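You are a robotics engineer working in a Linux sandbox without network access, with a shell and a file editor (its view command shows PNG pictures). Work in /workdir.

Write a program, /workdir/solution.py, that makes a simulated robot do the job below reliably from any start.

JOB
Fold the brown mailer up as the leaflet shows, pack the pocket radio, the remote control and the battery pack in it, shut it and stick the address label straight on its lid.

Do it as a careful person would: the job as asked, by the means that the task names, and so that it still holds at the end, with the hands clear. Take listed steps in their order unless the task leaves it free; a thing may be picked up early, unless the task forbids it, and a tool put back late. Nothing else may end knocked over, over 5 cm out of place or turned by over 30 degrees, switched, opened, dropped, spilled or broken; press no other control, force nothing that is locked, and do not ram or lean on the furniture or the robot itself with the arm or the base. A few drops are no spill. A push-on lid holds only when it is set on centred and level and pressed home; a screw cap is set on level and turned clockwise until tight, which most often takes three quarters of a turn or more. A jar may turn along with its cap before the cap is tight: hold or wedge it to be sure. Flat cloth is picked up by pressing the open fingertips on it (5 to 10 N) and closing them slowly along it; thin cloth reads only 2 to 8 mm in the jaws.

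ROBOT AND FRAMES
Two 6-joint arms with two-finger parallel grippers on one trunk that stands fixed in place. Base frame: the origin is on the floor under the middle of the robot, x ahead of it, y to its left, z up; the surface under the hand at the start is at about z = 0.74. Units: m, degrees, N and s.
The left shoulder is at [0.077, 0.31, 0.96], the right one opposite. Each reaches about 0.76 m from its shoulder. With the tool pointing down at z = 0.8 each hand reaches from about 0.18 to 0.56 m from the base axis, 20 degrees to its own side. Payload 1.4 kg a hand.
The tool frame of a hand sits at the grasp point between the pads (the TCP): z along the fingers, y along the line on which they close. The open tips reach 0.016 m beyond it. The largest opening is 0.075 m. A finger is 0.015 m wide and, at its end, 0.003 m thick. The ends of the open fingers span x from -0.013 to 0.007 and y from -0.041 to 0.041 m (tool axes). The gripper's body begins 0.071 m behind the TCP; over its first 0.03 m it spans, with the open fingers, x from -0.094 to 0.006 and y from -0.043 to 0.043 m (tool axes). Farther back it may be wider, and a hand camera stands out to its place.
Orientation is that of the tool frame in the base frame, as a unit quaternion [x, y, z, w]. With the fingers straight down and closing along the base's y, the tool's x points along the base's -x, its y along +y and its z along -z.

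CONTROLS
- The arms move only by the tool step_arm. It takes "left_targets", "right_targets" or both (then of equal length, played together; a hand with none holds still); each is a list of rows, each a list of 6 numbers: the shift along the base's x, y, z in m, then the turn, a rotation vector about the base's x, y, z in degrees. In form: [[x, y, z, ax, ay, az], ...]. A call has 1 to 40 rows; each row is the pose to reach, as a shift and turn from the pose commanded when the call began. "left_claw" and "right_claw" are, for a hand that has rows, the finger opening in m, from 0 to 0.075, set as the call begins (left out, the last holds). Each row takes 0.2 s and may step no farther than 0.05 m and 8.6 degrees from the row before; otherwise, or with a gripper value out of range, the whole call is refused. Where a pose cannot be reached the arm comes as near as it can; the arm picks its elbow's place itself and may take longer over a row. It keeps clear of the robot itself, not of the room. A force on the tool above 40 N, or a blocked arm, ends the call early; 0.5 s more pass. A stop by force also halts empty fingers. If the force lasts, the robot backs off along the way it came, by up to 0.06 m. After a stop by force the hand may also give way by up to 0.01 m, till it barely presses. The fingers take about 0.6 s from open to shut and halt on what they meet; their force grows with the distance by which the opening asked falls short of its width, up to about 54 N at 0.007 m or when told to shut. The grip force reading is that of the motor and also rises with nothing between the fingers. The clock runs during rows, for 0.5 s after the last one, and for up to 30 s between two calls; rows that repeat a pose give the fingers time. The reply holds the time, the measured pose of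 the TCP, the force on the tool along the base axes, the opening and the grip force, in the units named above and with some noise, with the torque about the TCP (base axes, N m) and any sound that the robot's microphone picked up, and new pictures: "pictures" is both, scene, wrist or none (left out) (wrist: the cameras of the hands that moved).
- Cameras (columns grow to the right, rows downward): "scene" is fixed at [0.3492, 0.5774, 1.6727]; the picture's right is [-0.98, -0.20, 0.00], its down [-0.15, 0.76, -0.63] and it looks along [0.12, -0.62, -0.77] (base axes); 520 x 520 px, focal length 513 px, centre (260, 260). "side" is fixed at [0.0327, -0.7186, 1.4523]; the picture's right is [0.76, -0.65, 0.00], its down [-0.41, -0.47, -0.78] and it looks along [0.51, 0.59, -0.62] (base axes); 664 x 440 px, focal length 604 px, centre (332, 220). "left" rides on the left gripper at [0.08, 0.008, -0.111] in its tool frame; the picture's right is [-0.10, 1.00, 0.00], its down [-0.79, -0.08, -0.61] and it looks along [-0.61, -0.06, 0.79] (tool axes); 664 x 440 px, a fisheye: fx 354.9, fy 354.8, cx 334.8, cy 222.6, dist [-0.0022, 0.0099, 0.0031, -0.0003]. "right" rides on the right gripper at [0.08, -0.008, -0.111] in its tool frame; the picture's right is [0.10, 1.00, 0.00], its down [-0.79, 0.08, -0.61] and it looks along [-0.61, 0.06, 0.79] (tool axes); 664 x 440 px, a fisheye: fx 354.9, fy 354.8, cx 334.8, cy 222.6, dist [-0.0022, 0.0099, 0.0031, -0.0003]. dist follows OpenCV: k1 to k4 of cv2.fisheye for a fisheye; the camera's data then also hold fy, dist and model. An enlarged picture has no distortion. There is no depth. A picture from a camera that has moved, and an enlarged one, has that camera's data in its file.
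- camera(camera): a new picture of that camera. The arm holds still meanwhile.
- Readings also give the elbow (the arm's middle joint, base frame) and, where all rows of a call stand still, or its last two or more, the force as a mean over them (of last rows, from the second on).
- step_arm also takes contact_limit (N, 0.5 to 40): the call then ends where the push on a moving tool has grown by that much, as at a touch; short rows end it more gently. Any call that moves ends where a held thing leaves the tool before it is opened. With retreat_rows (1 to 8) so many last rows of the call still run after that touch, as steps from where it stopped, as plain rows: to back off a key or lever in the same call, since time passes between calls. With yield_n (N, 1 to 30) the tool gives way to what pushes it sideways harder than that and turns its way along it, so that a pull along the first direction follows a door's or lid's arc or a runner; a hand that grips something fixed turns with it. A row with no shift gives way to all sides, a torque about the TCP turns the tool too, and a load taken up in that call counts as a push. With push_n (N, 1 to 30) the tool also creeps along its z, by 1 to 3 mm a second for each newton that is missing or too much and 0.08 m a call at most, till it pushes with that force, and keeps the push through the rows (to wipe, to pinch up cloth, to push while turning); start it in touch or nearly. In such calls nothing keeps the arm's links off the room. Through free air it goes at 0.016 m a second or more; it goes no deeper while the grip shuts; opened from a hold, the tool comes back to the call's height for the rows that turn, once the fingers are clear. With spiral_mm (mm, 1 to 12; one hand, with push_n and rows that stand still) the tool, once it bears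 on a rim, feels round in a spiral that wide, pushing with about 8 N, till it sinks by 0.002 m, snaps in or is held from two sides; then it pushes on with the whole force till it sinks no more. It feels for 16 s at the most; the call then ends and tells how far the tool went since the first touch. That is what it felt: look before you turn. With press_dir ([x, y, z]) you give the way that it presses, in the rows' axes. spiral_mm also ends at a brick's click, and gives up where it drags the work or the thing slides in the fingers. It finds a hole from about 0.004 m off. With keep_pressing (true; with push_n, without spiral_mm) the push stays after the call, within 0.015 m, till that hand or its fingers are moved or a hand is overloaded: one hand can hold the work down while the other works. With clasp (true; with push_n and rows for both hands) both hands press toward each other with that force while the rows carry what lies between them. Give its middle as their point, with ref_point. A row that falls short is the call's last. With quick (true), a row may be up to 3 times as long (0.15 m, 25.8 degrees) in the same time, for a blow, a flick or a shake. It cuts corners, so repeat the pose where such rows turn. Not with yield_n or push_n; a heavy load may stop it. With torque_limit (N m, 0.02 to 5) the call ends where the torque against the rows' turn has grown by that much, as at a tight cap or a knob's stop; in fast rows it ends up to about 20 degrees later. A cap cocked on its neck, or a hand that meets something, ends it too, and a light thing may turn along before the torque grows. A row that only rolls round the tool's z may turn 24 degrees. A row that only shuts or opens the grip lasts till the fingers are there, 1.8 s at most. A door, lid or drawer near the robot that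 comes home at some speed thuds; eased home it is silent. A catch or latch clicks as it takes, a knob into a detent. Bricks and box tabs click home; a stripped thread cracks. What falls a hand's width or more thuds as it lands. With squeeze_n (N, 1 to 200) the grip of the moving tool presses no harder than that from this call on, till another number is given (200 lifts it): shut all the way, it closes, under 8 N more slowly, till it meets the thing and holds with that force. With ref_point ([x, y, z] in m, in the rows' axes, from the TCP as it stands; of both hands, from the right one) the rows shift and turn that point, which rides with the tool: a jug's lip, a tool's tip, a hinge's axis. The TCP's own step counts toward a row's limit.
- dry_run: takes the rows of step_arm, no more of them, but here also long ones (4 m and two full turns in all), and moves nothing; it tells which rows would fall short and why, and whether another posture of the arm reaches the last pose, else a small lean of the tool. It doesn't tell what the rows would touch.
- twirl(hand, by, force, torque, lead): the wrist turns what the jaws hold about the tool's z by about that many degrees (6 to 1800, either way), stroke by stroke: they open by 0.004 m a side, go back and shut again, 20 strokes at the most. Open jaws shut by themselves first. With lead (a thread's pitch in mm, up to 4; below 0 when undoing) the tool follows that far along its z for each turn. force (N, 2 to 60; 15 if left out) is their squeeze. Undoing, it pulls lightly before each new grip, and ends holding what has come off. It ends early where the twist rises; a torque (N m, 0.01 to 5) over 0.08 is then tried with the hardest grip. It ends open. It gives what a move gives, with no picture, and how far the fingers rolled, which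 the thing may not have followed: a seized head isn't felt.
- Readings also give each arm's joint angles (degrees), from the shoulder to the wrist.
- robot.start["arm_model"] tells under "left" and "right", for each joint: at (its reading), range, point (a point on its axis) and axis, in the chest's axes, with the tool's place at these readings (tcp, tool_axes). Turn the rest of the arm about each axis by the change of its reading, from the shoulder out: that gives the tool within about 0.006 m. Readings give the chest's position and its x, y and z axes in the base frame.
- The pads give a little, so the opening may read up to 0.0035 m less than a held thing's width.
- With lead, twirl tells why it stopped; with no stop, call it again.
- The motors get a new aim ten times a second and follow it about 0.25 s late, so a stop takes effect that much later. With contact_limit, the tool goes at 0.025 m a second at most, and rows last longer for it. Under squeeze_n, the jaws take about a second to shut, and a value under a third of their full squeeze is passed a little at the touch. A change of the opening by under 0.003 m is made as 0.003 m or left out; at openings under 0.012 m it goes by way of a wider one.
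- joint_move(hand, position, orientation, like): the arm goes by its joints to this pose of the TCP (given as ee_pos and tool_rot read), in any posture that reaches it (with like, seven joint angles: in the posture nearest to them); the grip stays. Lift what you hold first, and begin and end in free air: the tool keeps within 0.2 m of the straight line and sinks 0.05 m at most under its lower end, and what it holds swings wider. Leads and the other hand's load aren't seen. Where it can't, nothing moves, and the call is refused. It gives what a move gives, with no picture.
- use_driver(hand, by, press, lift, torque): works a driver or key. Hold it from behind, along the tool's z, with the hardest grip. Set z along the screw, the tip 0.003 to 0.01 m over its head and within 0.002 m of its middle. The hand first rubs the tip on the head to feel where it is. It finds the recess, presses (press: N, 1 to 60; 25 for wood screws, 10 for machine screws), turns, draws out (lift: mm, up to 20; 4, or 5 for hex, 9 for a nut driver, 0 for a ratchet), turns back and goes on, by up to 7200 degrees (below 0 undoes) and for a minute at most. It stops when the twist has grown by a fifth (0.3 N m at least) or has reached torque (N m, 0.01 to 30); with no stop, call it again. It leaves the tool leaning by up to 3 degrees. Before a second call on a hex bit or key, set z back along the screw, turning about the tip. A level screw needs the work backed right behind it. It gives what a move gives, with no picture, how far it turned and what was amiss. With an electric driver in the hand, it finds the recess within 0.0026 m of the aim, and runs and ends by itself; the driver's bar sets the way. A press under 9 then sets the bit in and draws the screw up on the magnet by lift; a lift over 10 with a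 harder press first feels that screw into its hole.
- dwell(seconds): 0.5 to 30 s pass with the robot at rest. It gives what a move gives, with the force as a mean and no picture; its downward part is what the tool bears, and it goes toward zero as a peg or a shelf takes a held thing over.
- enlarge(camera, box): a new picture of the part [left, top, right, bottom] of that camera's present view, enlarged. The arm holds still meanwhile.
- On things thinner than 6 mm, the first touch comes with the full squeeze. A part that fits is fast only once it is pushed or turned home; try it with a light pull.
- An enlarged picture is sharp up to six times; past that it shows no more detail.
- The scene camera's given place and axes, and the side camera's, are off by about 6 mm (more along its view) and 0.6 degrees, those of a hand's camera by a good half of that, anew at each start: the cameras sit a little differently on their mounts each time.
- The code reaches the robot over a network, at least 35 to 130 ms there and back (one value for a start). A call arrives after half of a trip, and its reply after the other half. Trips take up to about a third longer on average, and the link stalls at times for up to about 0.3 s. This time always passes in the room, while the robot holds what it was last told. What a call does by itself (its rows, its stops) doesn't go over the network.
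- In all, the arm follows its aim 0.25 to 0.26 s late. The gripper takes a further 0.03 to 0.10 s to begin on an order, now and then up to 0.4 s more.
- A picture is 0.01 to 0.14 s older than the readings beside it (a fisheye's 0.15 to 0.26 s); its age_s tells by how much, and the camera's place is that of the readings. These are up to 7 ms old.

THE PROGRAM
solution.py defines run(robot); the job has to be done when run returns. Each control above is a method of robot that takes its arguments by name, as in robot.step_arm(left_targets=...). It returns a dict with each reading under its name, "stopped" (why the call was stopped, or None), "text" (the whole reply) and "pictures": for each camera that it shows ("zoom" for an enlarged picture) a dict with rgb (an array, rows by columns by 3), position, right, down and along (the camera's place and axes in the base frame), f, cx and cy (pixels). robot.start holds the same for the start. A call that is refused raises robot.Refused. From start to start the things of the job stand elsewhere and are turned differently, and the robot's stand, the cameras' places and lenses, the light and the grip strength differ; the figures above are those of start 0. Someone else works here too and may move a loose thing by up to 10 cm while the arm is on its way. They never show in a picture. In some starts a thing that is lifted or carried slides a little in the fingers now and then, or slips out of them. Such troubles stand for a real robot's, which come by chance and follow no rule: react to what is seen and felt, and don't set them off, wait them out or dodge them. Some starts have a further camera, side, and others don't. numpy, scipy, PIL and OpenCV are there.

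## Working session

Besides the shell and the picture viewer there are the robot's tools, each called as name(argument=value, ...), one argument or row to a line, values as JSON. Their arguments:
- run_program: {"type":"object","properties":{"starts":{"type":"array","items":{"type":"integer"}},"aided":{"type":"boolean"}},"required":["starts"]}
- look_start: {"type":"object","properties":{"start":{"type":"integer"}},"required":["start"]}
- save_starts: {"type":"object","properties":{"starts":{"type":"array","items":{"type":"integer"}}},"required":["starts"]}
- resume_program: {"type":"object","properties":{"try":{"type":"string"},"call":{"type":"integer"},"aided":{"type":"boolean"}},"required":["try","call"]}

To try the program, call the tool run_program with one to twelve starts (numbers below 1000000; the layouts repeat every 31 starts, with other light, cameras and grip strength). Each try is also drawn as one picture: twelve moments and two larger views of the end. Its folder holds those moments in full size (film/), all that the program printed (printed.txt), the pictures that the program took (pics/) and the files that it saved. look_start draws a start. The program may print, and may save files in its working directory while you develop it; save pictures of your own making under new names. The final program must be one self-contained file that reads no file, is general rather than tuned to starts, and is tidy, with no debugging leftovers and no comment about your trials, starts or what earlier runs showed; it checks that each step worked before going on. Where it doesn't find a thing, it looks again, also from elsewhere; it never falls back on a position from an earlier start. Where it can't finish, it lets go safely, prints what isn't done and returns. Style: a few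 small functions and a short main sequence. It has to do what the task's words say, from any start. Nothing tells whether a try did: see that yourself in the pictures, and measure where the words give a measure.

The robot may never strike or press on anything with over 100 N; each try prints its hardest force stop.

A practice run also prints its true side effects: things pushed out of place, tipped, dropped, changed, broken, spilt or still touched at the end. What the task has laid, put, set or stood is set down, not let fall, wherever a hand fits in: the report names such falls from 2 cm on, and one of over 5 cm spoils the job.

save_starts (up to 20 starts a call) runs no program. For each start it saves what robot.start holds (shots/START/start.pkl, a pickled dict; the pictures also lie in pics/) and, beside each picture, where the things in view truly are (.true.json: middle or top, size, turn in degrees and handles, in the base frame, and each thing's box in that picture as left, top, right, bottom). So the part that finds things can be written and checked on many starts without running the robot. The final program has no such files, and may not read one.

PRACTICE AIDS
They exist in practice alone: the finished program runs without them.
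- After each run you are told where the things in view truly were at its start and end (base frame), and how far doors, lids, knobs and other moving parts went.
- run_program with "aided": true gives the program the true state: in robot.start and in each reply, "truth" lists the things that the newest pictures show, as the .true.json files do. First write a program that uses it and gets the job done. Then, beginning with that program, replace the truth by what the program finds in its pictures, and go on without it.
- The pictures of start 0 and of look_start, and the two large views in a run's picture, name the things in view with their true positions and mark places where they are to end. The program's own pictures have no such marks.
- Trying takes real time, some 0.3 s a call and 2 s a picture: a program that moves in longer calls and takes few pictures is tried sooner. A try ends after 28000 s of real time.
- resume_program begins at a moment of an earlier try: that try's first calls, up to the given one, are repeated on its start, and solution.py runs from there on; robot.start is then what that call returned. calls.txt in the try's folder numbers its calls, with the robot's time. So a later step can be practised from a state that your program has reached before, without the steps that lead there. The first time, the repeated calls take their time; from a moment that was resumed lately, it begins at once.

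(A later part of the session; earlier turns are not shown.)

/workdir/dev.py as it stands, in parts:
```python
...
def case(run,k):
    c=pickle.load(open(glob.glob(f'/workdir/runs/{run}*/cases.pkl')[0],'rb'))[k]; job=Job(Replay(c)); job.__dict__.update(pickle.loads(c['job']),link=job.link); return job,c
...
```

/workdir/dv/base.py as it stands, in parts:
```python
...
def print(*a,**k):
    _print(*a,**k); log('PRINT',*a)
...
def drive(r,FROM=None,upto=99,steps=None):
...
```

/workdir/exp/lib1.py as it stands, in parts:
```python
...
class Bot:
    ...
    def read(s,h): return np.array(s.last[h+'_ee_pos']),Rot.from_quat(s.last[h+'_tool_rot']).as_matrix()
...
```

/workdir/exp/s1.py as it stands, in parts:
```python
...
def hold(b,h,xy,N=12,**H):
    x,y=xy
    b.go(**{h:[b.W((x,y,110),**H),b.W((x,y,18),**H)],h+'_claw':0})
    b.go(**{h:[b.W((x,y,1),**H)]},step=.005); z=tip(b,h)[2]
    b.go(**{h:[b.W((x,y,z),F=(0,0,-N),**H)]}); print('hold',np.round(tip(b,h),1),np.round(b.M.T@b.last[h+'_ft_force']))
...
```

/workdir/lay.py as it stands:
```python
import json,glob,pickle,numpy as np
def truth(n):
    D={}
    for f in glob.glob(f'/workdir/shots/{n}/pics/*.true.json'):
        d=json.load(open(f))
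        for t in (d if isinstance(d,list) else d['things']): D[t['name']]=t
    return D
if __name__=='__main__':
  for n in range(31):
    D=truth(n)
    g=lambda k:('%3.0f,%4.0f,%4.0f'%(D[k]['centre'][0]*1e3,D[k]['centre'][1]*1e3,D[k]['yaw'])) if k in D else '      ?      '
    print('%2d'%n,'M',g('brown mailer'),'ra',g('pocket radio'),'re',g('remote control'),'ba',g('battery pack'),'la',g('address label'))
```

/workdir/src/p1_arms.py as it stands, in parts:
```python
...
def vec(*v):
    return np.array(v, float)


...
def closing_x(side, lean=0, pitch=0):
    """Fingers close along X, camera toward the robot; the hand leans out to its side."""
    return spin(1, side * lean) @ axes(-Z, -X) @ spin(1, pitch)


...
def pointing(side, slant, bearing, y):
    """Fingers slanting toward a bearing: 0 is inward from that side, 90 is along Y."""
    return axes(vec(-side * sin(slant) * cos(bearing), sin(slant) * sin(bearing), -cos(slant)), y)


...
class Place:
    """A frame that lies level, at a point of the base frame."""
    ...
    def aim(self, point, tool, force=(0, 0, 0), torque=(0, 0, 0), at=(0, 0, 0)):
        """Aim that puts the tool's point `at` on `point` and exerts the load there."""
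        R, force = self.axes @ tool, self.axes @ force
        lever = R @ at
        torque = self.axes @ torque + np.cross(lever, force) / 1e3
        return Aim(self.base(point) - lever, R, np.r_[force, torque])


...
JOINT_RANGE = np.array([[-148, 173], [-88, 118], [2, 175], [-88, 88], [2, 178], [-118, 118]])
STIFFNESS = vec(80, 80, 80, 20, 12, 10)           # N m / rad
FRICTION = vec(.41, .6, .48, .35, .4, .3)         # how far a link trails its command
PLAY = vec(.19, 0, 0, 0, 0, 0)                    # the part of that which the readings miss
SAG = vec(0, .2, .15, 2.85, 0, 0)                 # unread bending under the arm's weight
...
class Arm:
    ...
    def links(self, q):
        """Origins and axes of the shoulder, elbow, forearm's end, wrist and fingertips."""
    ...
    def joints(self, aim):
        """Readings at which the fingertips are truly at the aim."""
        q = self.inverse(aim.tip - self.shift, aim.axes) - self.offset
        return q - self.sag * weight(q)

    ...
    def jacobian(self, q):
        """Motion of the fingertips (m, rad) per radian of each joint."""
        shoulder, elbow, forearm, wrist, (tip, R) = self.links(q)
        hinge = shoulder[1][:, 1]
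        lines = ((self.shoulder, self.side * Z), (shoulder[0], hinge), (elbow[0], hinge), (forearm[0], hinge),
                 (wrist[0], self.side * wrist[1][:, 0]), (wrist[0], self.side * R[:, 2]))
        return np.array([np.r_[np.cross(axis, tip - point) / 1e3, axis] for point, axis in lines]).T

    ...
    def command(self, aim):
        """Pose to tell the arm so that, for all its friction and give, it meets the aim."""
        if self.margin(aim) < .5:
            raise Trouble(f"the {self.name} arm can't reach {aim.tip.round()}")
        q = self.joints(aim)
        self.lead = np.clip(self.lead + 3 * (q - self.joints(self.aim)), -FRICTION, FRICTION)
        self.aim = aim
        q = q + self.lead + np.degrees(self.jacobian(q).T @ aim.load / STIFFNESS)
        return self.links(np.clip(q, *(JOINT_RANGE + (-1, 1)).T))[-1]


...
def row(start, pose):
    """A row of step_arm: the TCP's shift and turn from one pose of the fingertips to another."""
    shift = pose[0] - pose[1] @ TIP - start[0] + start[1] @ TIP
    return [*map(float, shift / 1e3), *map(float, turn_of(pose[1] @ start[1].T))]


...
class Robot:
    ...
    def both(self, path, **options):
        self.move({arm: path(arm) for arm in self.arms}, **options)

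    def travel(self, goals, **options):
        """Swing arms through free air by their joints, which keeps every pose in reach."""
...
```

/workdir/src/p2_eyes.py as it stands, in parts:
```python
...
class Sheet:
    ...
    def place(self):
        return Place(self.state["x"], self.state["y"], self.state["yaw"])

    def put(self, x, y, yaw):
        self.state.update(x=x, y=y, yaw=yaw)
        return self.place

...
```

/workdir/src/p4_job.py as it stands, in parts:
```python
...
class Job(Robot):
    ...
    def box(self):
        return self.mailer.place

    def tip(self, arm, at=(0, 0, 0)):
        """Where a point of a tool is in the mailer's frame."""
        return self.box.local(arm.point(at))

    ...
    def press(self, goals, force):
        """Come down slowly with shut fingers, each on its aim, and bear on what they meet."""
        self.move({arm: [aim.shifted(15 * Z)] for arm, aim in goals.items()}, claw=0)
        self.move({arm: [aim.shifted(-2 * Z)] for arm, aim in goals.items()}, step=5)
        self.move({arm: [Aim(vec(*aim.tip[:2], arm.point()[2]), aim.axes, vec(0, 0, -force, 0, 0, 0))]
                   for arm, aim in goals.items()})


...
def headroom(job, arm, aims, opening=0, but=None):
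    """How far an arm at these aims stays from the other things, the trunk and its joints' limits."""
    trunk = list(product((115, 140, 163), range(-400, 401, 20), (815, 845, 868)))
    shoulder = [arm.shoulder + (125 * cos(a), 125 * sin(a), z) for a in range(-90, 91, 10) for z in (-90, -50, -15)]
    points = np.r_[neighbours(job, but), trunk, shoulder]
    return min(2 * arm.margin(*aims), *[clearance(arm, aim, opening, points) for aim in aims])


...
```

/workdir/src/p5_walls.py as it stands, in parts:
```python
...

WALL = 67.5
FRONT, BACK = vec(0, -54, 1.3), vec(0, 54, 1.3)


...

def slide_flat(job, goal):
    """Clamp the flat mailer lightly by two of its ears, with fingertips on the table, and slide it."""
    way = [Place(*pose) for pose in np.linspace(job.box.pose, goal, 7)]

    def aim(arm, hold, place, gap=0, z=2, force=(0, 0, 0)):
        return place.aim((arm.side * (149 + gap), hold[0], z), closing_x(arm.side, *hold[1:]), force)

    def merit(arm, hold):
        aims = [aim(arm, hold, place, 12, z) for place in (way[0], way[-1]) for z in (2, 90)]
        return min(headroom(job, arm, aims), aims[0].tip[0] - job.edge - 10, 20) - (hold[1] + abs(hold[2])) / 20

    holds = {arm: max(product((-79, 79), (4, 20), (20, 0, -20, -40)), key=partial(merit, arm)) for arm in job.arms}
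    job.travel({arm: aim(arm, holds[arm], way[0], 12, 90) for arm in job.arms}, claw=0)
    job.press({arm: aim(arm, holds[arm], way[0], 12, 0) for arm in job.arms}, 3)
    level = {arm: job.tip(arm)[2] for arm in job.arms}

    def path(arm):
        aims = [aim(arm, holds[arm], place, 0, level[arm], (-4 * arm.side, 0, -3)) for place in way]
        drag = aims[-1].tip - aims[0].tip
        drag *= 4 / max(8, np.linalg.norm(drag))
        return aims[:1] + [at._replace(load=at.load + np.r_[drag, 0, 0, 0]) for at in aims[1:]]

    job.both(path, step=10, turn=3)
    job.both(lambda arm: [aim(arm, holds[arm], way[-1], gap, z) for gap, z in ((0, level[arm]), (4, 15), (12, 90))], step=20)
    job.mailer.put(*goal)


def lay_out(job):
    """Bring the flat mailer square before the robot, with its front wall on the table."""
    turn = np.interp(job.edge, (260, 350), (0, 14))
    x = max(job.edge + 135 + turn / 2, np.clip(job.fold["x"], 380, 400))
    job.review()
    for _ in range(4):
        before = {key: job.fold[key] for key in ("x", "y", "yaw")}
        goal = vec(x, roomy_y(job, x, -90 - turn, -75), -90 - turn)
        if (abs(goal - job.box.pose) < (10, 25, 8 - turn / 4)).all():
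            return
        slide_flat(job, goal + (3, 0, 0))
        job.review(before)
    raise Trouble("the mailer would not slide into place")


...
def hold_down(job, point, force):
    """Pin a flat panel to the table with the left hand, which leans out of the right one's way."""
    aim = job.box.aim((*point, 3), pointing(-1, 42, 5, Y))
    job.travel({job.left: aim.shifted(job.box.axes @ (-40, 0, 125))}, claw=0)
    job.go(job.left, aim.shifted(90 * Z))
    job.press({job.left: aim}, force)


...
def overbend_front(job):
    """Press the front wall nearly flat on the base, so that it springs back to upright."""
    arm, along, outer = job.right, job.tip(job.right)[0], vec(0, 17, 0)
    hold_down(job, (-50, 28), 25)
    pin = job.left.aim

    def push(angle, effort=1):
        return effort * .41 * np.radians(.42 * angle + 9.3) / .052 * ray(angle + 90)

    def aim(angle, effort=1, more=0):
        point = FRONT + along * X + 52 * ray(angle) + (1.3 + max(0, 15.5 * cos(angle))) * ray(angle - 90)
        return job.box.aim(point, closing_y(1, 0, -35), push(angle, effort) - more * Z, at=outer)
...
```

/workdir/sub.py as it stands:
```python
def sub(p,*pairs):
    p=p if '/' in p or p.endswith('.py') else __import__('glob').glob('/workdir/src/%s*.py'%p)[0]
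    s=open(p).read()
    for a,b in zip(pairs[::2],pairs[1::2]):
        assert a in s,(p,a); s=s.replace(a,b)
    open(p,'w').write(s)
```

run_program(
  starts=[1,3,4,5,6,8],
  aided=true,
)

```text
start 1: the program ran to its end; ended at 923 s after 519 calls; force stops 0; side effects: none; picture: runs/132_start1/film.png
truly, at the start (base frame, m): brown mailer middle [0.327, 0.022, 0.741], turned -88.0 degrees; pocket radio middle [0.295, 0.326, 0.748], turned -97.0 degrees; brown mailer inside top [0.331, 0.022, 0.743], turned -88.0 degrees; remote control middle [0.406, 0.359, 0.748], turned -92.0 degrees; battery pack middle [0.472, 0.336, 0.748], turned -71.0 degrees; address label middle [0.389, -0.352, 0.815], turned -75.0 degrees; brown mailer left inner wall middle [0.318, 0.228, 0.741], turned to 0.0 degrees (shut 90.0, open 0.0); brown mailer right front ear middle [0.245, -0.101, 0.741], turned to -0.0 degrees (shut 90.0, open 0.0); brown mailer left wall top middle [0.32, 0.191, 0.741], turned to 0.0 degrees (shut 90.0, open 0.0); brown mailer front wall middle [0.239, 0.018, 0.741], turned to 0.0 degrees (shut 90.0, open 0.0); brown mailer right outer wall middle [0.332, -0.111, 0.741], turned to -0.0 degrees (shut 90.0, open 0.0); brown mailer left outer wall middle [0.321, 0.154, 0.741], turned to -0.0 degrees (shut 90.0, open 0.0); brown mailer right wall top middle [0.334, -0.148, 0.741], turned to 0.0 degrees (shut 90.0, open 0.0); brown mailer left front ear middle [0.235, 0.137, 0.741], turned to -0.0 degrees (shut 90.0, open 0.0); brown mailer left back ear middle [0.408, 0.144, 0.741], turned to 0.0 degrees (shut 90.0, open 0.0); brown mailer right inner wall middle [0.335, -0.185, 0.741], turned to 0.0 degrees (shut 90.0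, open 0.0)
truly, at the end (base frame, m): address label middle [0.433, -0.021, 0.809], turned -71.0 degrees; brown mailer left wall top middle [0.392, 0.087, 0.81], turned to 84.8 degrees (shut 90.0, open 0.0); brown mailer right wall top middle [0.456, -0.092, 0.81], turned to 84.4 degrees (shut 90.0, open 0.0); brown mailer left outer wall middle [0.391, 0.091, 0.776], turned to 89.6 degrees (shut 90.0, open 0.0); brown mailer left lid wing middle [0.396, 0.081, 0.782], turned to 89.1 degrees (shut 90.0, open 0.0); brown mailer left inner wall middle [0.393, 0.084, 0.777], turned to 94.5 degrees (shut 90.0, open 0.0); brown mailer right outer wall middle [0.457, -0.095, 0.776], turned to 89.6 degrees (shut 90.0, open 0.0); brown mailer right lid wing middle [0.454, -0.084, 0.782], turned to 89.1 degrees (shut 90.0, open 0.0); brown mailer right inner wall middle [0.454, -0.088, 0.777], turned to 95.0 degrees (shut 90.0, open 0.0); label feeder middle [0.425, -0.343, 0.777], turned -75.0 degrees; brown mailer lid middle [0.424, -0.002, 0.807], turned to 91.5 degrees (shut 90.0, open 0.0); brown mailer front wall middle [0.372, -0.021, 0.775], turned to 89.3 degrees (shut 90.0, open 0.0); brown mailer tuck flap middle [0.375, -0.02, 0.774], turned to 88.2 degrees (shut 90.0, open 0.0); duster middle [0.445, -0.572, 0.761], its own corners [[0.521, -0.52, 0.741], [0.526, -0.598, 0.741], [0.37, -0.607, 0.741], [0.474, -0.53, 0.768]], 23% lying open; mailer leaflet middle [0.795, -0.038, 0.873], turned -89.0 degrees
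truly, parts that move: brown mailer left inner wall turns from 90 (shut) to 0 (open) degrees: 0 at the start, 0 to 110.1 on the way, 94.5 at the end; brown mailer right front ear turns from 90 (shut) to 0 (open) degrees: -0 at the start, -78.9 to 163.9 on the way, 89.5 at the end; brown mailer left wall top turns from 90 (shut) to 0 (open) degrees: 0 at the start, 0 to 99.5 on the way, 84.8 at the end; brown mailer front wall turns from 90 (shut) to 0 (open) degrees: 0 at the start, -1.4 to 162 on the way, 89.3 at the end; brown mailer right outer wall turns from 90 (shut) to 0 (open) degrees: -0 at the start, -0 to 90.4 on the way, 89.6 at the end; brown mailer left outer wall turns from 90 (shut) to 0 (open) degrees: -0 at the start, -0 to 90.4 on the way, 89.6 at the end; brown mailer right wall top turns from 90 (shut) to 0 (open) degrees: 0 at the start, -0.9 to 99.6 on the way, 84.4 at the end; brown mailer left front ear turns from 90 (shut) to 0 (open) degrees: -0 at the start, -78.9 to 165.5 on the way, 89.5 at the end
pack: the fingers missed the pocket radio
all done 515 calls

start 3: the program ran to its end; ended at 443 s after 258 calls; force stops 0; side effects: none; picture: runs/132_start3/film.png
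truly, at the start (base frame, m): brown mailer middle [0.389, -0.014, 0.741], turned -63.0 degrees; pocket radio middle [0.342, 0.296, 0.748], turned -126.0 degrees; brown mailer inside top [0.392, -0.012, 0.743], turned -63.0 degrees; remote control middle [0.447, 0.323, 0.748], turned -91.0 degrees; battery pack middle [0.548, 0.296, 0.748], turned -84.0 degrees; address label middle [0.487, -0.308, 0.815], turned -94.0 degrees; brown mailer left inner wall middle [0.295, 0.17, 0.741], turned to 0.0 degrees (shut 90.0, open 0.0); brown mailer left wall top middle [0.311, 0.137, 0.741], turned to 0.0 degrees (shut 90.0, open 0.0); brown mailer left outer wall middle [0.328, 0.104, 0.741], turned to -0.0 degrees (shut 90.0, open 0.0); brown mailer left back ear middle [0.412, 0.131, 0.741], turned to 0.0 degrees (shut 90.0, open 0.0); brown mailer left front ear middle [0.258, 0.052, 0.741], turned to -0.0 degrees (shut 90.0, open 0.0); brown mailer left lid wing middle [0.493, 0.165, 0.741], turned to 0.0 degrees (shut 90.0, open 0.0); label feeder middle [0.525, -0.31, 0.777], turned -94.0 degrees; duster middle [0.495, -0.572, 0.761], its own corners [[0.571, -0.52, 0.741], [0.575, -0.598, 0.741], [0.419, -0.607, 0.741], [0.524, -0.53, 0.768]], 23% lying open; brown mailer back wall middle [0.467, 0.026, 0.741], turned to -0.0 degrees (shut 90.0, open 0.0); brown mailer right front ear middle [0.366, -0.159, 0.741], turned to -0.0 degrees (shut 90.0, open 0.0)
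truly, at the end (base frame, m): brown mailer middle [0.424, -0.059, 0.741], turned -89.0 degrees; pocket radio middle [0.342, 0.296, 0.748], turned -126.0 degrees; brown mailer inside top [0.428, -0.059, 0.743], turned -89.0 degrees; remote control middle [0.446, 0.326, 0.748], turned -92.0 degrees; battery pack middle [0.548, 0.296, 0.748], turned -84.0 degrees; address label middle [0.488, -0.314, 0.815], turned -91.0 degrees; brown mailer left front ear middle [0.359, 0.057, 0.774], turned to 24.3 degrees (shut 90.0, open 0.0); brown mailer right front ear middle [0.354, -0.178, 0.769], turned to 1.3 degrees (shut 90.0, open 0.0); brown mailer right inner wall middle [0.426, -0.265, 0.742], turned to 0.0 degrees (shut 90.0, open 0.0); brown mailer right wall top middle [0.426, -0.229, 0.742], turned to -0.2 degrees (shut 90.0, open 0.0); brown mailer left inner wall middle [0.422, 0.148, 0.742], turned to 0.3 degrees (shut 90.0, open 0.0); brown mailer left wall top middle [0.422, 0.111, 0.742], turned to 1.0 degrees (shut 90.0, open 0.0); brown mailer left outer wall middle [0.423, 0.074, 0.742], turned to 0.0 degrees (shut 90.0, open 0.0); brown mailer right outer wall middle [0.425, -0.191, 0.742], turned to 0.1 degrees (shut 90.0, open 0.0); label feeder middle [0.526, -0.314, 0.777], turned -91.0 degrees; brown mailer right back ear middle [0.501, -0.177, 0.766], turned to 0.2 degrees (shut 90.0, open 0.0)
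truly, parts that move: brown mailer left inner wall turns from 90 (shut) to 0 (open) degrees: 0 at the start, -0.2 to 0.5 on the way, 0.3 at the end; brown mailer left wall top turns from 90 (shut) to 0 (open) degrees: 0 at the start, -0.1 to 1 on the way, 1 at the end; brown mailer left outer wall turns from 90 (shut) to 0 (open) degrees: -0 at the start, -0.2 to 0.9 on the way, 0 at the end; brown mailer left back ear turns from 90 (shut) to 0 (open) degrees: 0 at the start, 0 to 0.9 on the way, 0.8 at the end; brown mailer left front ear turns from 90 (shut) to 0 (open) degrees: -0 at the start, -0 to 42.9 on the way, 24.3 at the end; brown mailer left lid wing turns from 90 (shut) to 0 (open) degrees: 0 at the start, 0 to 0.8 on the way, 0.7 at the end; brown mailer back wall turns from 90 (shut) to 0 (open) degrees: -0 at the start, -0.2 to 110.1 on the way, 49 at the end; brown mailer right front ear turns from 90 (shut) to 0 (open) degrees: -0 at the start, -0 to 1.5 on the way, 1.3 at the end
raise_walls: the mailer would not slide into place
raise_walls: the front wall does not stay up
raise_walls: the front wall does not stay up
raise_walls: the front wall does not stay up
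raise_walls: the front wall does not stay up
FAILED 1 raise_walls the front wall does not stay up

start 4: the program ran to its end; ended at 344 s after 210 calls; force stops 0; side effects: none; picture: runs/132_start4/film.png
truly, at the start (base frame, m): brown mailer middle [0.308, -0.177, 0.741], turned -99.0 degrees; pocket radio middle [0.282, 0.183, 0.748], turned -70.0 degrees; brown mailer inside top [0.312, -0.178, 0.743], turned -99.0 degrees; remote control middle [0.381, 0.214, 0.748], turned -89.0 degrees; battery pack middle [0.452, 0.145, 0.748], turned -79.0 degrees; address label middle [0.397, -0.51, 0.815], turned -84.0 degrees; brown mailer left inner wall middle [0.342, 0.027, 0.741], turned to 0.0 degrees (shut 90.0, open 0.0); brown mailer back wall middle [0.395, -0.191, 0.741], turned to -0.0 degrees (shut 90.0, open 0.0); brown mailer left wall top middle [0.336, -0.009, 0.741], turned to 0.0 degrees (shut 90.0, open 0.0); brown mailer left front ear middle [0.242, -0.046, 0.741], turned to -0.0 degrees (shut 90.0, open 0.0); brown mailer left outer wall middle [0.33, -0.046, 0.741], turned to -0.0 degrees (shut 90.0, open 0.0); brown mailer right back ear middle [0.374, -0.308, 0.741], turned to 0.0 degrees (shut 90.0, open 0.0); brown mailer right outer wall middle [0.287, -0.308, 0.741], turned to -0.0 degrees (shut 90.0, open 0.0); brown mailer front wall middle [0.222, -0.163, 0.741], turned to 0.0 degrees (shut 90.0, open 0.0); brown mailer lid middle [0.481, -0.205, 0.741], turned to -0.0 degrees (shut 90.0, open 0.0); brown mailer right wall top middle [0.281, -0.345, 0.741], turned to 0.0 degrees (shut 90.0, open 0.0)
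truly, at the end (base frame, m): brown mailer middle [0.42, -0.114, 0.741], turned -55.0 degrees; pocket radio middle [0.282, 0.183, 0.748], turned -70.0 degrees; brown mailer inside top [0.423, -0.112, 0.743], turned -55.0 degrees; remote control middle [0.381, 0.214, 0.748], turned -89.0 degrees; battery pack middle [0.452, 0.145, 0.748], turned -79.0 degrees; address label middle [0.397, -0.51, 0.815], turned -84.0 degrees; brown mailer left lid wing middle [0.46, 0.051, 0.836], turned to 0.5 degrees (shut 90.0, open 0.0); brown mailer right front ear middle [0.425, -0.256, 0.764], turned to 0.1 degrees (shut 90.0, open 0.0); brown mailer left back ear middle [0.412, 0.026, 0.767], turned to 0.3 degrees (shut 90.0, open 0.0); brown mailer left inner wall middle [0.301, 0.054, 0.742], turned to -0.0 degrees (shut 90.0, open 0.0); brown mailer left wall top middle [0.322, 0.024, 0.742], turned to -0.1 degrees (shut 90.0, open 0.0); brown mailer left outer wall middle [0.344, -0.006, 0.742], turned to 0.4 degrees (shut 90.0, open 0.0); brown mailer front wall middle [0.356, -0.16, 0.765], turned to 43.6 degrees (shut 90.0, open 0.0); brown mailer right outer wall middle [0.497, -0.223, 0.742], turned to 0.1 degrees (shut 90.0, open 0.0); brown mailer right wall top middle [0.518, -0.253, 0.742], turned to -0.1 degrees (shut 90.0, open 0.0); brown mailer right inner wall middle [0.539, -0.283, 0.742], turned to -0.1 degrees (shut 90.0, open 0.0)
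truly, parts that move: brown mailer left inner wall turns from 90 (shut) to 0 (open) degrees: 0 at the start, 0 to 0 on the way, -0 at the end; brown mailer back wall turns from 90 (shut) to 0 (open) degrees: -0 at the start, -0.3 to 110.3 on the way, 50.2 at the end; brown mailer left wall top turns from 90 (shut) to 0 (open) degrees: 0 at the start, -0.1 to 0 on the way, -0.1 at the end; brown mailer left front ear turns from 90 (shut) to 0 (open) degrees: -0 at the start, -0 to -0 on the way, 0 at the end; brown mailer left outer wall turns from 90 (shut) to 0 (open) degrees: -0 at the start, -0 to 1 on the way, 0.4 at the end; brown mailer right back ear turns from 90 (shut) to 0 (open) degrees: 0 at the start, 0 to 0.3 on the way, 0.2 at the end; brown mailer right outer wall turns from 90 (shut) to 0 (open) degrees: -0 at the start, -0 to 0.5 on the way, 0.1 at the end; brown mailer front wall turns from 90 (shut) to 0 (open) degrees: 0 at the start, -2.1 to 92.4 on the way, 43.6 at the end
raise_walls: stopped in row 4 (left hand): the arm was blocked (hand on something outside); the commanded pose is now the measured one
raise_walls: stopped in row 5 (left hand): the arm was blocked; the commanded pose is now the measured one
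raise_walls: stopped in row 4 (left hand): the arm was blocked (hand on something outside); the commanded pose is now the measured one
raise_walls: the right arm can't reach [ 382. -210.  822.]
raise_walls: the right arm can't reach [ 381. -210.  822.]
FAILED 1 raise_walls the right arm can't reach [ 381. -210.  822.]

start 5: the program ran to its end; ended at 987 s after 574 calls; force stops 0; side effects: none; picture: runs/132_start5/film.png
truly, at the start (base frame, m): brown mailer middle [0.434, -0.062, 0.741], turned -76.0 degrees; pocket radio middle [0.39, 0.29, 0.748], turned -102.0 degrees; brown mailer inside top [0.438, -0.061, 0.743], turned -76.0 degrees; remote control middle [0.479, 0.273, 0.748], turned -97.0 degrees; battery pack middle [0.564, 0.252, 0.748], turned -100.0 degrees; address label middle [0.522, -0.347, 0.815], turned -117.0 degrees; brown mailer front wall middle [0.349, -0.083, 0.741], turned to 0.0 degrees (shut 90.0, open 0.0); brown mailer right front ear middle [0.378, -0.198, 0.741], turned to -0.0 degrees (shut 90.0, open 0.0); brown mailer left front ear middle [0.322, 0.033, 0.741], turned to -0.0 degrees (shut 90.0, open 0.0); brown mailer right outer wall middle [0.465, -0.191, 0.741], turned to -0.0 degrees (shut 90.0, open 0.0); brown mailer right wall top middle [0.474, -0.227, 0.741], turned to 0.0 degrees (shut 90.0, open 0.0); brown mailer left outer wall middle [0.403, 0.067, 0.741], turned to -0.0 degrees (shut 90.0, open 0.0); brown mailer right inner wall middle [0.483, -0.263, 0.741], turned to 0.0 degrees (shut 90.0, open 0.0); brown mailer back wall middle [0.52, -0.041, 0.741], turned to -0.0 degrees (shut 90.0, open 0.0); brown mailer right back ear middle [0.546, -0.157, 0.741], turned to 0.0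 degrees (shut 90.0, open 0.0); brown mailer left wall top middle [0.394, 0.103, 0.741], turned to 0.0 degrees (shut 90.0, open 0.0)
truly, at the end (base frame, m): address label middle [0.43, -0.011, 0.809], turned -108.0 degrees; brown mailer left wall top middle [0.464, 0.097, 0.81], turned to 85.2 degrees (shut 90.0, open 0.0); brown mailer right wall top middle [0.403, -0.084, 0.81], turned to 85.2 degrees (shut 90.0, open 0.0); brown mailer left front ear middle [0.435, 0.106, 0.774], turned to 89.5 degrees (shut 90.0, open 0.0); brown mailer right outer wall middle [0.402, -0.087, 0.776], turned to 89.6 degrees (shut 90.0, open 0.0); brown mailer left outer wall middle [0.465, 0.1, 0.776], turned to 89.6 degrees (shut 90.0, open 0.0); brown mailer left lid wing middle [0.463, 0.089, 0.782], turned to 89.1 degrees (shut 90.0, open 0.0); brown mailer right lid wing middle [0.407, -0.077, 0.782], turned to 89.1 degrees (shut 90.0, open 0.0); brown mailer left inner wall middle [0.463, 0.093, 0.777], turned to 94.2 degrees (shut 90.0, open 0.0); brown mailer right inner wall middle [0.404, -0.08, 0.777], turned to 94.2 degrees (shut 90.0, open 0.0); brown mailer lid middle [0.434, 0.007, 0.807], turned to 91.4 degrees (shut 90.0, open 0.0); brown mailer front wall middle [0.382, 0.024, 0.775], turned to 89.3 degrees (shut 90.0, open 0.0); brown mailer tuck flap middle [0.385, 0.023, 0.774], turned to 88.2 degrees (shut 90.0, open 0.0); label feeder middle [0.555, -0.363, 0.777], turned -118.0 degrees; teal shorts middle [0.639, 0.559, 0.776], its own corners (two of the hem, then the upper outer ends) [[0.589, 0.571, 0.741], [0.595, 0.453, 0.741], [0.705, 0.441, 0.744], [0.727, 0.59, 0.742]], the middle of its top edge [0.659, 0.483, 0.741], 18% lying open
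truly, parts that move: brown mailer front wall turns from 90 (shut) to 0 (open) degrees: 0 at the start, -3.9 to 162.1 on the way, 89.3 at the end; brown mailer right front ear turns from 90 (shut) to 0 (open) degrees: -0 at the start, -78.9 to 164.3 on the way, 89.5 at the end; brown mailer left front ear turns from 90 (shut) to 0 (open) degrees: -0 at the start, -78.9 to 163.9 on the way, 89.5 at the end; brown mailer right outer wall turns from 90 (shut) to 0 (open) degrees: -0 at the start, -0 to 90.4 on the way, 89.6 at the end; brown mailer right wall top turns from 90 (shut) to 0 (open) degrees: 0 at the start, -0.2 to 99.5 on the way, 85.2 at the end; brown mailer left outer wall turns from 90 (shut) to 0 (open) degrees: -0 at the start, -0 to 90.4 on the way, 89.6 at the end; brown mailer right inner wall turns from 90 (shut) to 0 (open) degrees: 0 at the start, -0.1 to 105.7 on the way, 94.2 at the end; brown mailer back wall turns from 90 (shut) to 0 (open) degrees: -0 at the start, -0.2 to 111.2 on the way, 91.1 at the end
lay_label: the label would not peel off
lay_label: the label would not peel off
all done 570 calls

start 6: the program ran to its end; ended at 340 s after 220 calls; force stops 0; side effects: none; picture: runs/132_start6/film.png
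truly, at the start (base frame, m): brown mailer middle [0.429, -0.142, 0.741], turned -69.0 degrees; pocket radio middle [0.387, 0.153, 0.748], turned -112.0 degrees; brown mailer inside top [0.432, -0.141, 0.743], turned -69.0 degrees; remote control middle [0.477, 0.2, 0.748], turned -95.0 degrees; battery pack middle [0.549, 0.162, 0.748], turned -62.0 degrees; address label middle [0.479, -0.516, 0.815], turned -94.0 degrees; brown mailer front wall middle [0.347, -0.174, 0.741], turned to 0.0 degrees (shut 90.0, open 0.0); brown mailer right front ear middle [0.391, -0.284, 0.741], turned to -0.0 degrees (shut 90.0, open 0.0); brown mailer right outer wall middle [0.476, -0.266, 0.741], turned to -0.0 degrees (shut 90.0, open 0.0); brown mailer right wall top middle [0.49, -0.301, 0.741], turned to 0.0 degrees (shut 90.0, open 0.0); brown mailer right inner wall middle [0.503, -0.335, 0.741], turned to 0.0 degrees (shut 90.0, open 0.0); brown mailer right back ear middle [0.552, -0.222, 0.741], turned to 0.0 degrees (shut 90.0, open 0.0); brown mailer back wall middle [0.511, -0.11, 0.741], turned to -0.0 degrees (shut 90.0, open 0.0); brown mailer left front ear middle [0.305, -0.062, 0.741], turned to -0.0 degrees (shut 90.0, open 0.0); brown mailer left outer wall middle [0.381, -0.018, 0.741], turned to -0.0 degrees (shut 90.0, open 0.0); brown mailer left wall top middle [0.368, 0.016, 0.741], turned to 0.0 degrees (shut 90.0, open 0.0)
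truly, at the end (base frame, m): brown mailer middle [0.406, -0.135, 0.741], turned -52.0 degrees; pocket radio middle [0.388, 0.156, 0.748], turned -111.0 degrees; brown mailer inside top [0.409, -0.133, 0.743], turned -52.0 degrees; remote control middle [0.477, 0.2, 0.748], turned -95.0 degrees; battery pack middle [0.549, 0.162, 0.748], turned -62.0 degrees; address label middle [0.479, -0.516, 0.815], turned -94.0 degrees; brown mailer left lid wing middle [0.438, 0.031, 0.837], turned to 0.5 degrees (shut 90.0, open 0.0); brown mailer right front ear middle [0.418, -0.276, 0.764], turned to 0.8 degrees (shut 90.0, open 0.0); brown mailer left back ear middle [0.392, 0.005, 0.767], turned to 0.3 degrees (shut 90.0, open 0.0); brown mailer left inner wall middle [0.28, 0.028, 0.742], turned to -0.0 degrees (shut 90.0, open 0.0); brown mailer front wall middle [0.344, -0.183, 0.765], turned to 44.0 degrees (shut 90.0, open 0.0); brown mailer left wall top middle [0.302, -0.001, 0.742], turned to -0.0 degrees (shut 90.0, open 0.0); brown mailer left outer wall middle [0.325, -0.03, 0.742], turned to 0.3 degrees (shut 90.0, open 0.0); brown mailer right outer wall middle [0.487, -0.24, 0.742], turned to 0.1 degrees (shut 90.0, open 0.0); brown mailer right wall top middle [0.51, -0.269, 0.742], turned to -0.1 degrees (shut 90.0, open 0.0); brown mailer right inner wall middle [0.532, -0.298, 0.742], turned to -0.1 degrees (shut 90.0, open 0.0)
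truly, parts that move: brown mailer front wall turns from 90 (shut) to 0 (open) degrees: 0 at the start, -5.5 to 90.8 on the way, 44 at the end; brown mailer right front ear turns from 90 (shut) to 0 (open) degrees: -0 at the start, -0 to 0.8 on the way, 0.8 at the end; brown mailer right outer wall turns from 90 (shut) to 0 (open) degrees: -0 at the start, -0 to 0.5 on the way, 0.1 at the end; brown mailer right wall top turns from 90 (shut) to 0 (open) degrees: 0 at the start, -0.1 to 0 on the way, -0.1 at the end; brown mailer right inner wall turns from 90 (shut) to 0 (open) degrees: 0 at the start, -0.1 to 0 on the way, -0.1 at the end; brown mailer right back ear turns from 90 (shut) to 0 (open) degrees: 0 at the start, 0 to 0.3 on the way, 0.3 at the end; brown mailer back wall turns from 90 (shut) to 0 (open) degrees: -0 at the start, -0.4 to 112.7 on the way, 51 at the end; brown mailer left front ear turns from 90 (shut) to 0 (open) degrees: -0 at the start, -0 to 0.1 on the way, 0.1 at the end
raise_walls: the mailer would not slide into place
raise_walls: stopped in row 4 (left hand): the arm was blocked (hand on something outside); the commanded pose is now the measured one
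raise_walls: stopped in row 5 (left hand): the arm was blocked; the commanded pose is now the measured one
raise_walls: stopped in row 4 (left hand): the arm was blocked (hand on something outside); the commanded pose is now the measured one
raise_walls: the right arm can't reach [ 379. -232.  822.]
FAILED 1 raise_walls the right arm can't reach [ 379. -232.  822.]

start 8: the program ran to its end; ended at 846 s after 481 calls; force stops 0; side effects: none; picture: runs/132_start8/film.png
truly, at the start (base frame, m): brown mailer middle [0.412, 0.006, 0.741], turned -97.0 degrees; pocket radio middle [0.314, 0.32, 0.748], turned -84.0 degrees; brown mailer inside top [0.416, 0.005, 0.743], turned -97.0 degrees; remote control middle [0.417, 0.363, 0.748], turned -92.0 degrees; battery pack middle [0.484, 0.338, 0.748], turned -85.0 degrees; address label middle [0.462, -0.326, 0.815], turned -75.0 degrees; brown mailer left inner wall middle [0.438, 0.211, 0.741], turned to 0.0 degrees (shut 90.0, open 0.0); brown mailer left front ear middle [0.341, 0.135, 0.741], turned to -0.0 degrees (shut 90.0, open 0.0); brown mailer left wall top middle [0.433, 0.174, 0.741], turned to 0.0 degrees (shut 90.0, open 0.0); brown mailer right front ear middle [0.311, -0.101, 0.741], turned to -0.0 degrees (shut 90.0, open 0.0); brown mailer left outer wall middle [0.429, 0.137, 0.741], turned to -0.0 degrees (shut 90.0, open 0.0); brown mailer front wall middle [0.325, 0.017, 0.741], turned to 0.0 degrees (shut 90.0, open 0.0); brown mailer right outer wall middle [0.395, -0.125, 0.741], turned to -0.0 degrees (shut 90.0, open 0.0); brown mailer right wall top middle [0.391, -0.163, 0.741], turned to 0.0 degrees (shut 90.0, open 0.0); brown mailer right inner wall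 middle [0.386, -0.199, 0.741], turned to 0.0 degrees (shut 90.0, open 0.0); brown mailer left back ear middle [0.513, 0.113, 0.741], turned to 0.0 degrees (shut 90.0, open 0.0)
truly, at the end (base frame, m): address label middle [0.44, -0.026, 0.809], turned -73.0 degrees; brown mailer right wall top middle [0.462, -0.101, 0.81], turned to 86.6 degrees (shut 90.0, open 0.0); brown mailer left wall top middle [0.407, 0.081, 0.81], turned to 84.9 degrees (shut 90.0, open 0.0); brown mailer left outer wall middle [0.406, 0.085, 0.776], turned to 89.6 degrees (shut 90.0, open 0.0); brown mailer right outer wall middle [0.463, -0.104, 0.776], turned to 89.6 degrees (shut 90.0, open 0.0); brown mailer right lid wing middle [0.462, -0.093, 0.782], turned to 89.1 degrees (shut 90.0, open 0.0); brown mailer left lid wing middle [0.411, 0.074, 0.782], turned to 89.1 degrees (shut 90.0, open 0.0); brown mailer right inner wall middle [0.461, -0.097, 0.776], turned to 92.8 degrees (shut 90.0, open 0.0); brown mailer left inner wall middle [0.408, 0.078, 0.777], turned to 94.5 degrees (shut 90.0, open 0.0); label feeder middle [0.499, -0.317, 0.777], turned -75.0 degrees; brown mailer lid middle [0.435, -0.01, 0.807], turned to 91.4 degrees (shut 90.0, open 0.0); brown mailer front wall middle [0.383, -0.026, 0.775], turned to 89.3 degrees (shut 90.0, open 0.0); brown mailer tuck flap middle [0.385, -0.025, 0.774], turned to 88.2 degrees (shut 90.0, open 0.0); brown mailer back wall middle [0.486, 0.006, 0.776], turned to 91.1 degrees (shut 90.0, open 0.0); duster middle [0.495, -0.572, 0.761], its own corners [[0.571, -0.52, 0.741], [0.575, -0.598, 0.741], [0.419, -0.607, 0.741], [0.524, -0.53, 0.768]], 23% lying open
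truly, parts that move: brown mailer left inner wall turns from 90 (shut) to 0 (open) degrees: 0 at the start, 0 to 110.4 on the way, 94.5 at the end; brown mailer left front ear turns from 90 (shut) to 0 (open) degrees: -0 at the start, -78.9 to 164.8 on the way, 89.5 at the end; brown mailer left wall top turns from 90 (shut) to 0 (open) degrees: 0 at the start, 0 to 99.2 on the way, 84.9 at the end; brown mailer right front ear turns from 90 (shut) to 0 (open) degrees: -0 at the start, -78.7 to 163.9 on the way, 89.5 at the end; brown mailer left outer wall turns from 90 (shut) to 0 (open) degrees: -0 at the start, -0 to 90.4 on the way, 89.6 at the end; brown mailer front wall turns from 90 (shut) to 0 (open) degrees: 0 at the start, -2.6 to 161.9 on the way, 89.3 at the end; brown mailer right outer wall turns from 90 (shut) to 0 (open) degrees: -0 at the start, -0 to 90.4 on the way, 89.6 at the end; brown mailer right wall top turns from 90 (shut) to 0 (open) degrees: 0 at the start, -0.9 to 99.6 on the way, 86.6 at the end
all done 477 calls
```

```bash
cd /workdir; ./sm 132 | grep -v PRINT | cut -c1-260; for s in 3 6; do grep -E "slide_flat|LOOK.*lay_out" runs/132_start$s/log.txt | grep -E "LOOK|f\[-?[ 0-9-]*\] s[0-9]+" | awk '/LOOK/ || (NR%7==6)' | sed 's/<[a-z_]*:[0-9]*//g; s/  */ /g; s/\[ /[/g; s/ o0.0//g' | cut -c1-150 | head -9; done; grep -B3 '!!' runs/132_start4/log.txt | sed 's/  */ /g; s/\[ /[/g; s/ o0.0//g' | cut -c1-200 | head -4
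```

```text
== 132_start1 marks: 1:36 2:133 3:168 4:203 5:256 6:296 7:404 8:462 9:504 10:515  t=922.1
#511 END [424. -2. -70.] Lto=85 Rto=84 Lou=90 Rfrea=90 Lwi=89 Lin=94 Lbaea=90 Lfrea=90 Rou=90 Rwi=89 Rin=95 li=92 fr=89 fl=88 adla[21. 2. 69.]-1 pora[-2. 8. 11.]-1 reco[ 5. 6. 27.]-1 bapa[-0. 5. 42.]+0
== 132_start3 marks: 1:30  t=40.9
#252 END [424. -59. -89.] Lfrea=24 Rfrea=1 Rin=0 Rto=-0 Lin=0 Lto=1 Lou=0 Rou=0 Rbaea=0 adla[256. 60. 75.]-2 pora[-356. -76. 8.]-37 reco[-385. 29. 8.]-3 bapa[-353. 130. 8.]+5
== 132_start4 marks: 1:42  t=53.7
#204 END [ 420. -114. -55.] Lwi=0 Rfrea=0 Lbaea=0 Lin=-0 Lto=-0 Lou=0 fr=44 Rou=0 Rto=-0 Rin=-0 adla[ 311. -246. 75.]-29 pora[-322. 57. 8.]-15 reco[-291. 156. 8.]-34 bapa[-194. 175. 8.]-24
== 132_start5 marks: 1:32 2:139 3:174 4:209 5:262 6:302 7:393 8:451 9:559 10:570  t=986.9
#566 END [ 433. 7. -109.] Lto=85 Rto=85 Lfrea=90 Rou=90 Lou=90 Lwi=89 Rwi=89 Lin=94 Rbaea=90 Rin=94 li=91 fr=89 fl=88 adla[18. 3. 69.]+1 pora[-2. 10. 11.]+0 reco[ 0. 9. 27.]+0 bapa[ 0. 9. 42.]+1
== 132_start6 marks: 1:36  t=46.4
#214 END [ 406. -135. -52.] Lwi=0 Rfrea=1 Lbaea=0 Lin=-0 fr=44 Lto=-0 Lou=0 Rou=0 Rto=-0 Rin=-0 adla[ 345. -177. 75.]-42 pora[-240. 165. 8.]-59 reco[-220. 262. 8.]-43 bapa[-146. 296. 8.]-10
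== 132_start8 marks: 1:32 2:109 3:144 4:179 5:232 6:274 7:366 8:424 9:466 10:477  t=845.9
#473 END [435. -10. -73.] Rto=87 Lto=85 Rfrea=90 Lou=90 Rou=90 Rwi=89 Lwi=89 Rin=93 Lin=94 Lbaea=90 Rbaea=90 li=91 fr=89 fl=88 ba=91 adla[17. 0. 69.]+0 pora[-2. 8. 11.]+0 bapa[-3. 12. 42.]-1
LOOK 2 #33 lay_out:946 m0.98 0.3s [389.4 -16.1 -63.1] > [391.1 -15.5 -63. ] err [2.1 -1.5 -0. ] 
 #38 t53 slide_flat:937 L[-43 112 -1]>[-104 122 1] f[20 -1 -10] s19 R[151 -164 1]>[142 -161 1] f[-1 -3 0] s4 
LOOK 3 #42 lay_out:953 m0.96 0.6s [392.4 -75.5 -90. ] > [432.5 -19.9 -78.8] err [1.5 -0.9 0.2] 
 #47 t66 slide_flat:937 L[-120 -97 -1]>[-137 -129 0] f[11 2 -9] s11 R[172 -156 1]>[161 -148 1] f[1 -5 1] s4 
LOOK 4 #51 lay_out:953 m0.93 0.4s [392.4 -69.9 -90. ] > [420.4 -22.3 -76.4] err [3.4 -1.3 -0.4] 
 #56 t79 slide_flat:937 L[-121 -81 -1]>[-144 -102 0] f[13 2 -9] s10 R[168 -151 2]>[158 -148 1] f[1 -4 1] s5 
LOOK 5 #60 lay_out:953 m0.89 0.6s [392.4 -72.3 -90. ] > [437.4 -16.2 -81.8] err [2.4 -1.2 0.2] Lfrea=0>0(24)~0
 #65 t93 slide_flat:937 L[-106 -110 -1]>[-132 -145 1] f[12 3 -10] s11 R[189 -152 1]>[178 -141 1] f[2 -6 3] s5 
LOOK 6 #69 lay_out:953 m0.89 0.6s [392.4 -76.2 -90. ] > [438.6 -16.1 -82.1] err [2.6 -1.1 -0.1] Lfrea=0>0(34)~0
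LOOK 2 #39 lay_out:946 m0.97 0.2s [433.5 -140.4 -68.8] > [434.3 -140.9 -68.8] err [5.3 1.1 0.2] 
 #44 t58 slide_flat:937 L[-68 130 1]>[-42 122 11] f[1 0 -1] s1 R[126 -145 0]>[120 -130 0] f[-3 -6 2] s5 
LOOK 3 #48 lay_out:953 m0.97 0.4s [437.9 -170.9 -95.8] > [435.5 -137.9 -77.4] err [5.5 -0.9 -0.4] 
 #53 t71 slide_flat:937 L[-87 118 1]>[-56 109 12] f[1 0 -1] s11 R[146 -126 0]>[140 -116 0] f[-2 -5 0] s6 
LOOK 4 #57 lay_out:953 m0.97 0.4s [437.9 -167.9 -95.8] > [437.6 -143.5 -83.1] err [5.6 -0.5 -0.1] 
 #62 t82 slide_flat:937 L[-143 -47 -2]>[-135 -32 0] f[4 1 -3] s6 R[148 -112 0]>[148 -95 0] f[-4 -7 2] s8 
LOOK 5 #66 lay_out:953 m0.96 0.4s [437.9 -163.5 -95.8] > [449. -163.5 -93.7] err [5. 1.5 0.3] 
 #71 t94 slide_flat:937 L[-151 -85 0]>[-144 -94 -1] f[2 -1 -3] s3 R[147 -95 0]>[150 -86 0] f[-5 -6 -1] s6 
LOOK 6 #75 lay_out:953 m0.96 0.4s [437.9 -163.5 -95.8] > [441.6 -166.2 -93.6] err [5.6 1.8 0.4] 
 #135 t227 press:798<hold_down:1066<overbend_front:1113 L[-50 28 18]>[-49 29 15] f[-1 0 0] s3 other s9
 #136 t228 press:799<hold_down:1066<overbend_front:1113 L[-50 28 1]>[-49 29 8] f[3 1 -3] s5 other s10
 #137 t230 press:800<hold_down:1066<overbend_front:1113 L[-50 28 8]>[-52 22 0] f[-3 -1 -22] s23 other s9
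 #138 t232 sweep:1124<overbend_front:1128 R[66 -50 52]>[72 -46 51] o34.0 f[0 0 0] s2 L[-50 28 8]>[-44 32 10] f[0 0 0] s2 !! stopped in row 4 (left hand): the arm was blocked (hand on something outside
```

```bash
cd /workdir && cat > t1.py <<'EOF'
import sys; sys.argv=['x']
from dev import *
job,c=case('132_start6',7)
arm=job.left
for y in (0,-75,-135):
  for F in (18,21,25):
    job.mailer.put(385,y,-92)
    a=job.box.aim((-50,28,3),pointing(-1,42,5,Y),(0,0,-F))
    arm.aim=a; arm.lead=np.zeros(6)
    p=arm.command(a); q=arm.joints(a); p0=arm.links(q)[-1]
    print(y,F,np.round(row(p0,p),3),np.round(np.degrees(arm.jacobian(q).T@a.load/STIFFNESS),1))
EOF
python3 t1.py; for s in 1 4 5 6 8; do grep "LOOK.*slide.*raise_back" runs/132_start$s/log.txt | tail -1 | sed 's/.*> \[/[/' | cut -c1-30; done; grep -h -B1 -A3 '!!' runs/132_start6/log.txt | sed 's/  */ /g; s/\[ /[/g; s/ o0.0//g' | cut -c1-220 | head -3;  grep -h "raise_back.*other s" runs/132_start6/log.txt | tail -2 | cut -c1-200
```

```text
0 18 [-0.04  0.04 -0.05 10.7   8.05  1.89] [0.  5.2 3.1 3.6 6.6 0. ]
0 21 [-0.05  0.05 -0.06 12.52  9.37  2.08] [0.  6.1 3.6 4.1 7.7 0. ]
0 25 [-0.06  0.06 -0.07 14.96 11.12  2.28] [0.  7.2 4.2 4.9 9.2 0. ]
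-75 18 [-0.04  0.05 -0.07 12.14  8.46  2.07] [0.  5.8 3.5 4.5 5.7 0. ]
-75 21 [-0.05  0.06 -0.07 14.2   9.84  2.3 ] [0.  6.8 4.  5.3 6.6 0. ]
-75 25 [-0.07  0.07 -0.09 16.97 11.66  2.54] [0.  8.1 4.8 6.3 7.9 0. ]
-135 18 [-0.05  0.06 -0.08 13.4   8.66  2.04] [0.  6.4 3.8 5.1 5.  0. ]
-135 21 [-0.06  0.07 -0.09 15.68 10.07  2.26] [0.  7.5 4.4 5.9 5.9 0. ]
-135 25 [-0.07  0.08 -0.1  18.73 11.92  2.5 ] [0.  8.9 5.3 7.  7.  0. ]
[386.9 -10.5 -92.3] err [ 3.9 
[ 388.6 -141.8  -92.1] err [-1
[383.5 -77.6 -92.2] err [-6.5 
[ 385.4 -162.6  -92.4] err [ 5
[385.3  -5.3 -92.9] err [-4.7 
 #153 t239 press:800<hold_down:1066<overbend_front:1113 L[-50 28 6]>[-55 24 -2] f[-4 -2 -21] s24 other s9
 #154 t241 sweep:1124<overbend_front:1128 R[65 -50 52]>[72 -44 55] o34.0 f[0 0 0] s1 L[-50 28 6]>[-44 32 8] f[0 0 0] s3 !! stopped in row 4 (left hand): the arm was blocked (hand on something outside); the commanded pose
PRINT raise_walls: stopped in row 4 (left hand): the arm was blocked (hand on something outside); the commanded pose is now the measured one
  #140 t214 raise_back:1093 R[ 63 103 117]>[ 65 109 116] o2.0 f[ -1   2 -11] s9    other s17
  #141 t218 raise_back:1095 R[ 63 -14  95]>[ 66 -13  97] o2.0 f[-2  0 -3] s4    other s18
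```

```bash
cd /workdir && cat > e.py <<'EOF'
from sub import sub
sub('p1','''        q = q + self.lead + np.degrees(self.jacobian(q).T @ aim.load / STIFFNESS)
        return self.links(np.clip(q, *(JOINT_RANGE + (-1, 1)).T))[-1]''',
'''        give = np.degrees(self.jacobian(q).T @ aim.load / STIFFNESS)
        give /= max(1, abs(give[:3]).max() / MOST_GIVE)
        return self.links(np.clip(q + self.lead + give, *(JOINT_RANGE + (-1, 1)).T))[-1]''',
'''PLAY = vec(''','''MOST_GIVE = 7.6                                   # with more, the arm counts as blocked
PLAY = vec(''')
s=open('src/p5_walls.py').read()
a=s.index('def slide_flat'); b=s.index('def lay_out')
s=s[:a]+'''def slide_flat(job, goal):
    """Bear on the flat mailer with the fingertips of both hands and drag it over the table."""
    way = [Place(*pose) for pose in np.linspace(job.box.pose, goal, 7)]

    def aim(arm, hold, place, z=3, force=(0, 0, 0)):
        return place.aim((arm.side * hold[0], hold[1], z), closing_x(arm.side, 0, hold[2]), force)

    def merit(arm, hold):
        aims = [aim(arm, hold, place, z) for place in (way[0], way[-1]) for z in (3, 90)]
        return min(headroom(job, arm, aims), 20) - abs(hold[1]) / 40 - abs(hold[2]) / 10

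    def path(arm):
        aims = [aim(arm, holds[arm], place, job.tip(arm)[2], (0, 0, -PRESS)) for place in way]
        drag = aims[-1].tip - aims[0].tip
        drag *= PRESS / 2 / max(8, np.linalg.norm(drag))
        return aims[:1] + [at._replace(load=at.load + np.r_[drag, 0, 0, 0]) for at in aims[1:]]

    holds = {arm: max(product((125,), (0, 85), (0, 15, -15, -30)), key=partial(merit, arm)) for arm in job.arms}
    job.travel({arm: aim(arm, holds[arm], way[0], 90) for arm in job.arms}, claw=0)
    job.press({arm: aim(arm, holds[arm], way[0]) for arm in job.arms}, PRESS)
    job.both(path, step=10, turn=3, rest=1)
    job.both(lambda arm: [aim(arm, holds[arm], way[-1], z) for z in (15, 90)], step=20)
    job.mailer.put(*goal)


'''+s[b:]
s=s.replace("WALL = 67.5\n","WALL = 67.5\nPRESS = 5\n").replace("hold_down(job, (-50, 28), 25)","hold_down(job, (-50, 28), 24)")
open('src/p5_walls.py','w').write(s)
EOF
python3 e.py; cat > dv/w.py <<'EOF'
def attempt(job,step,_a=attempt):
    return step(job)
def run(r): drive(r,steps=[survey,lay_out])
EOF
./b w
```

```text
1992 solution.py
```

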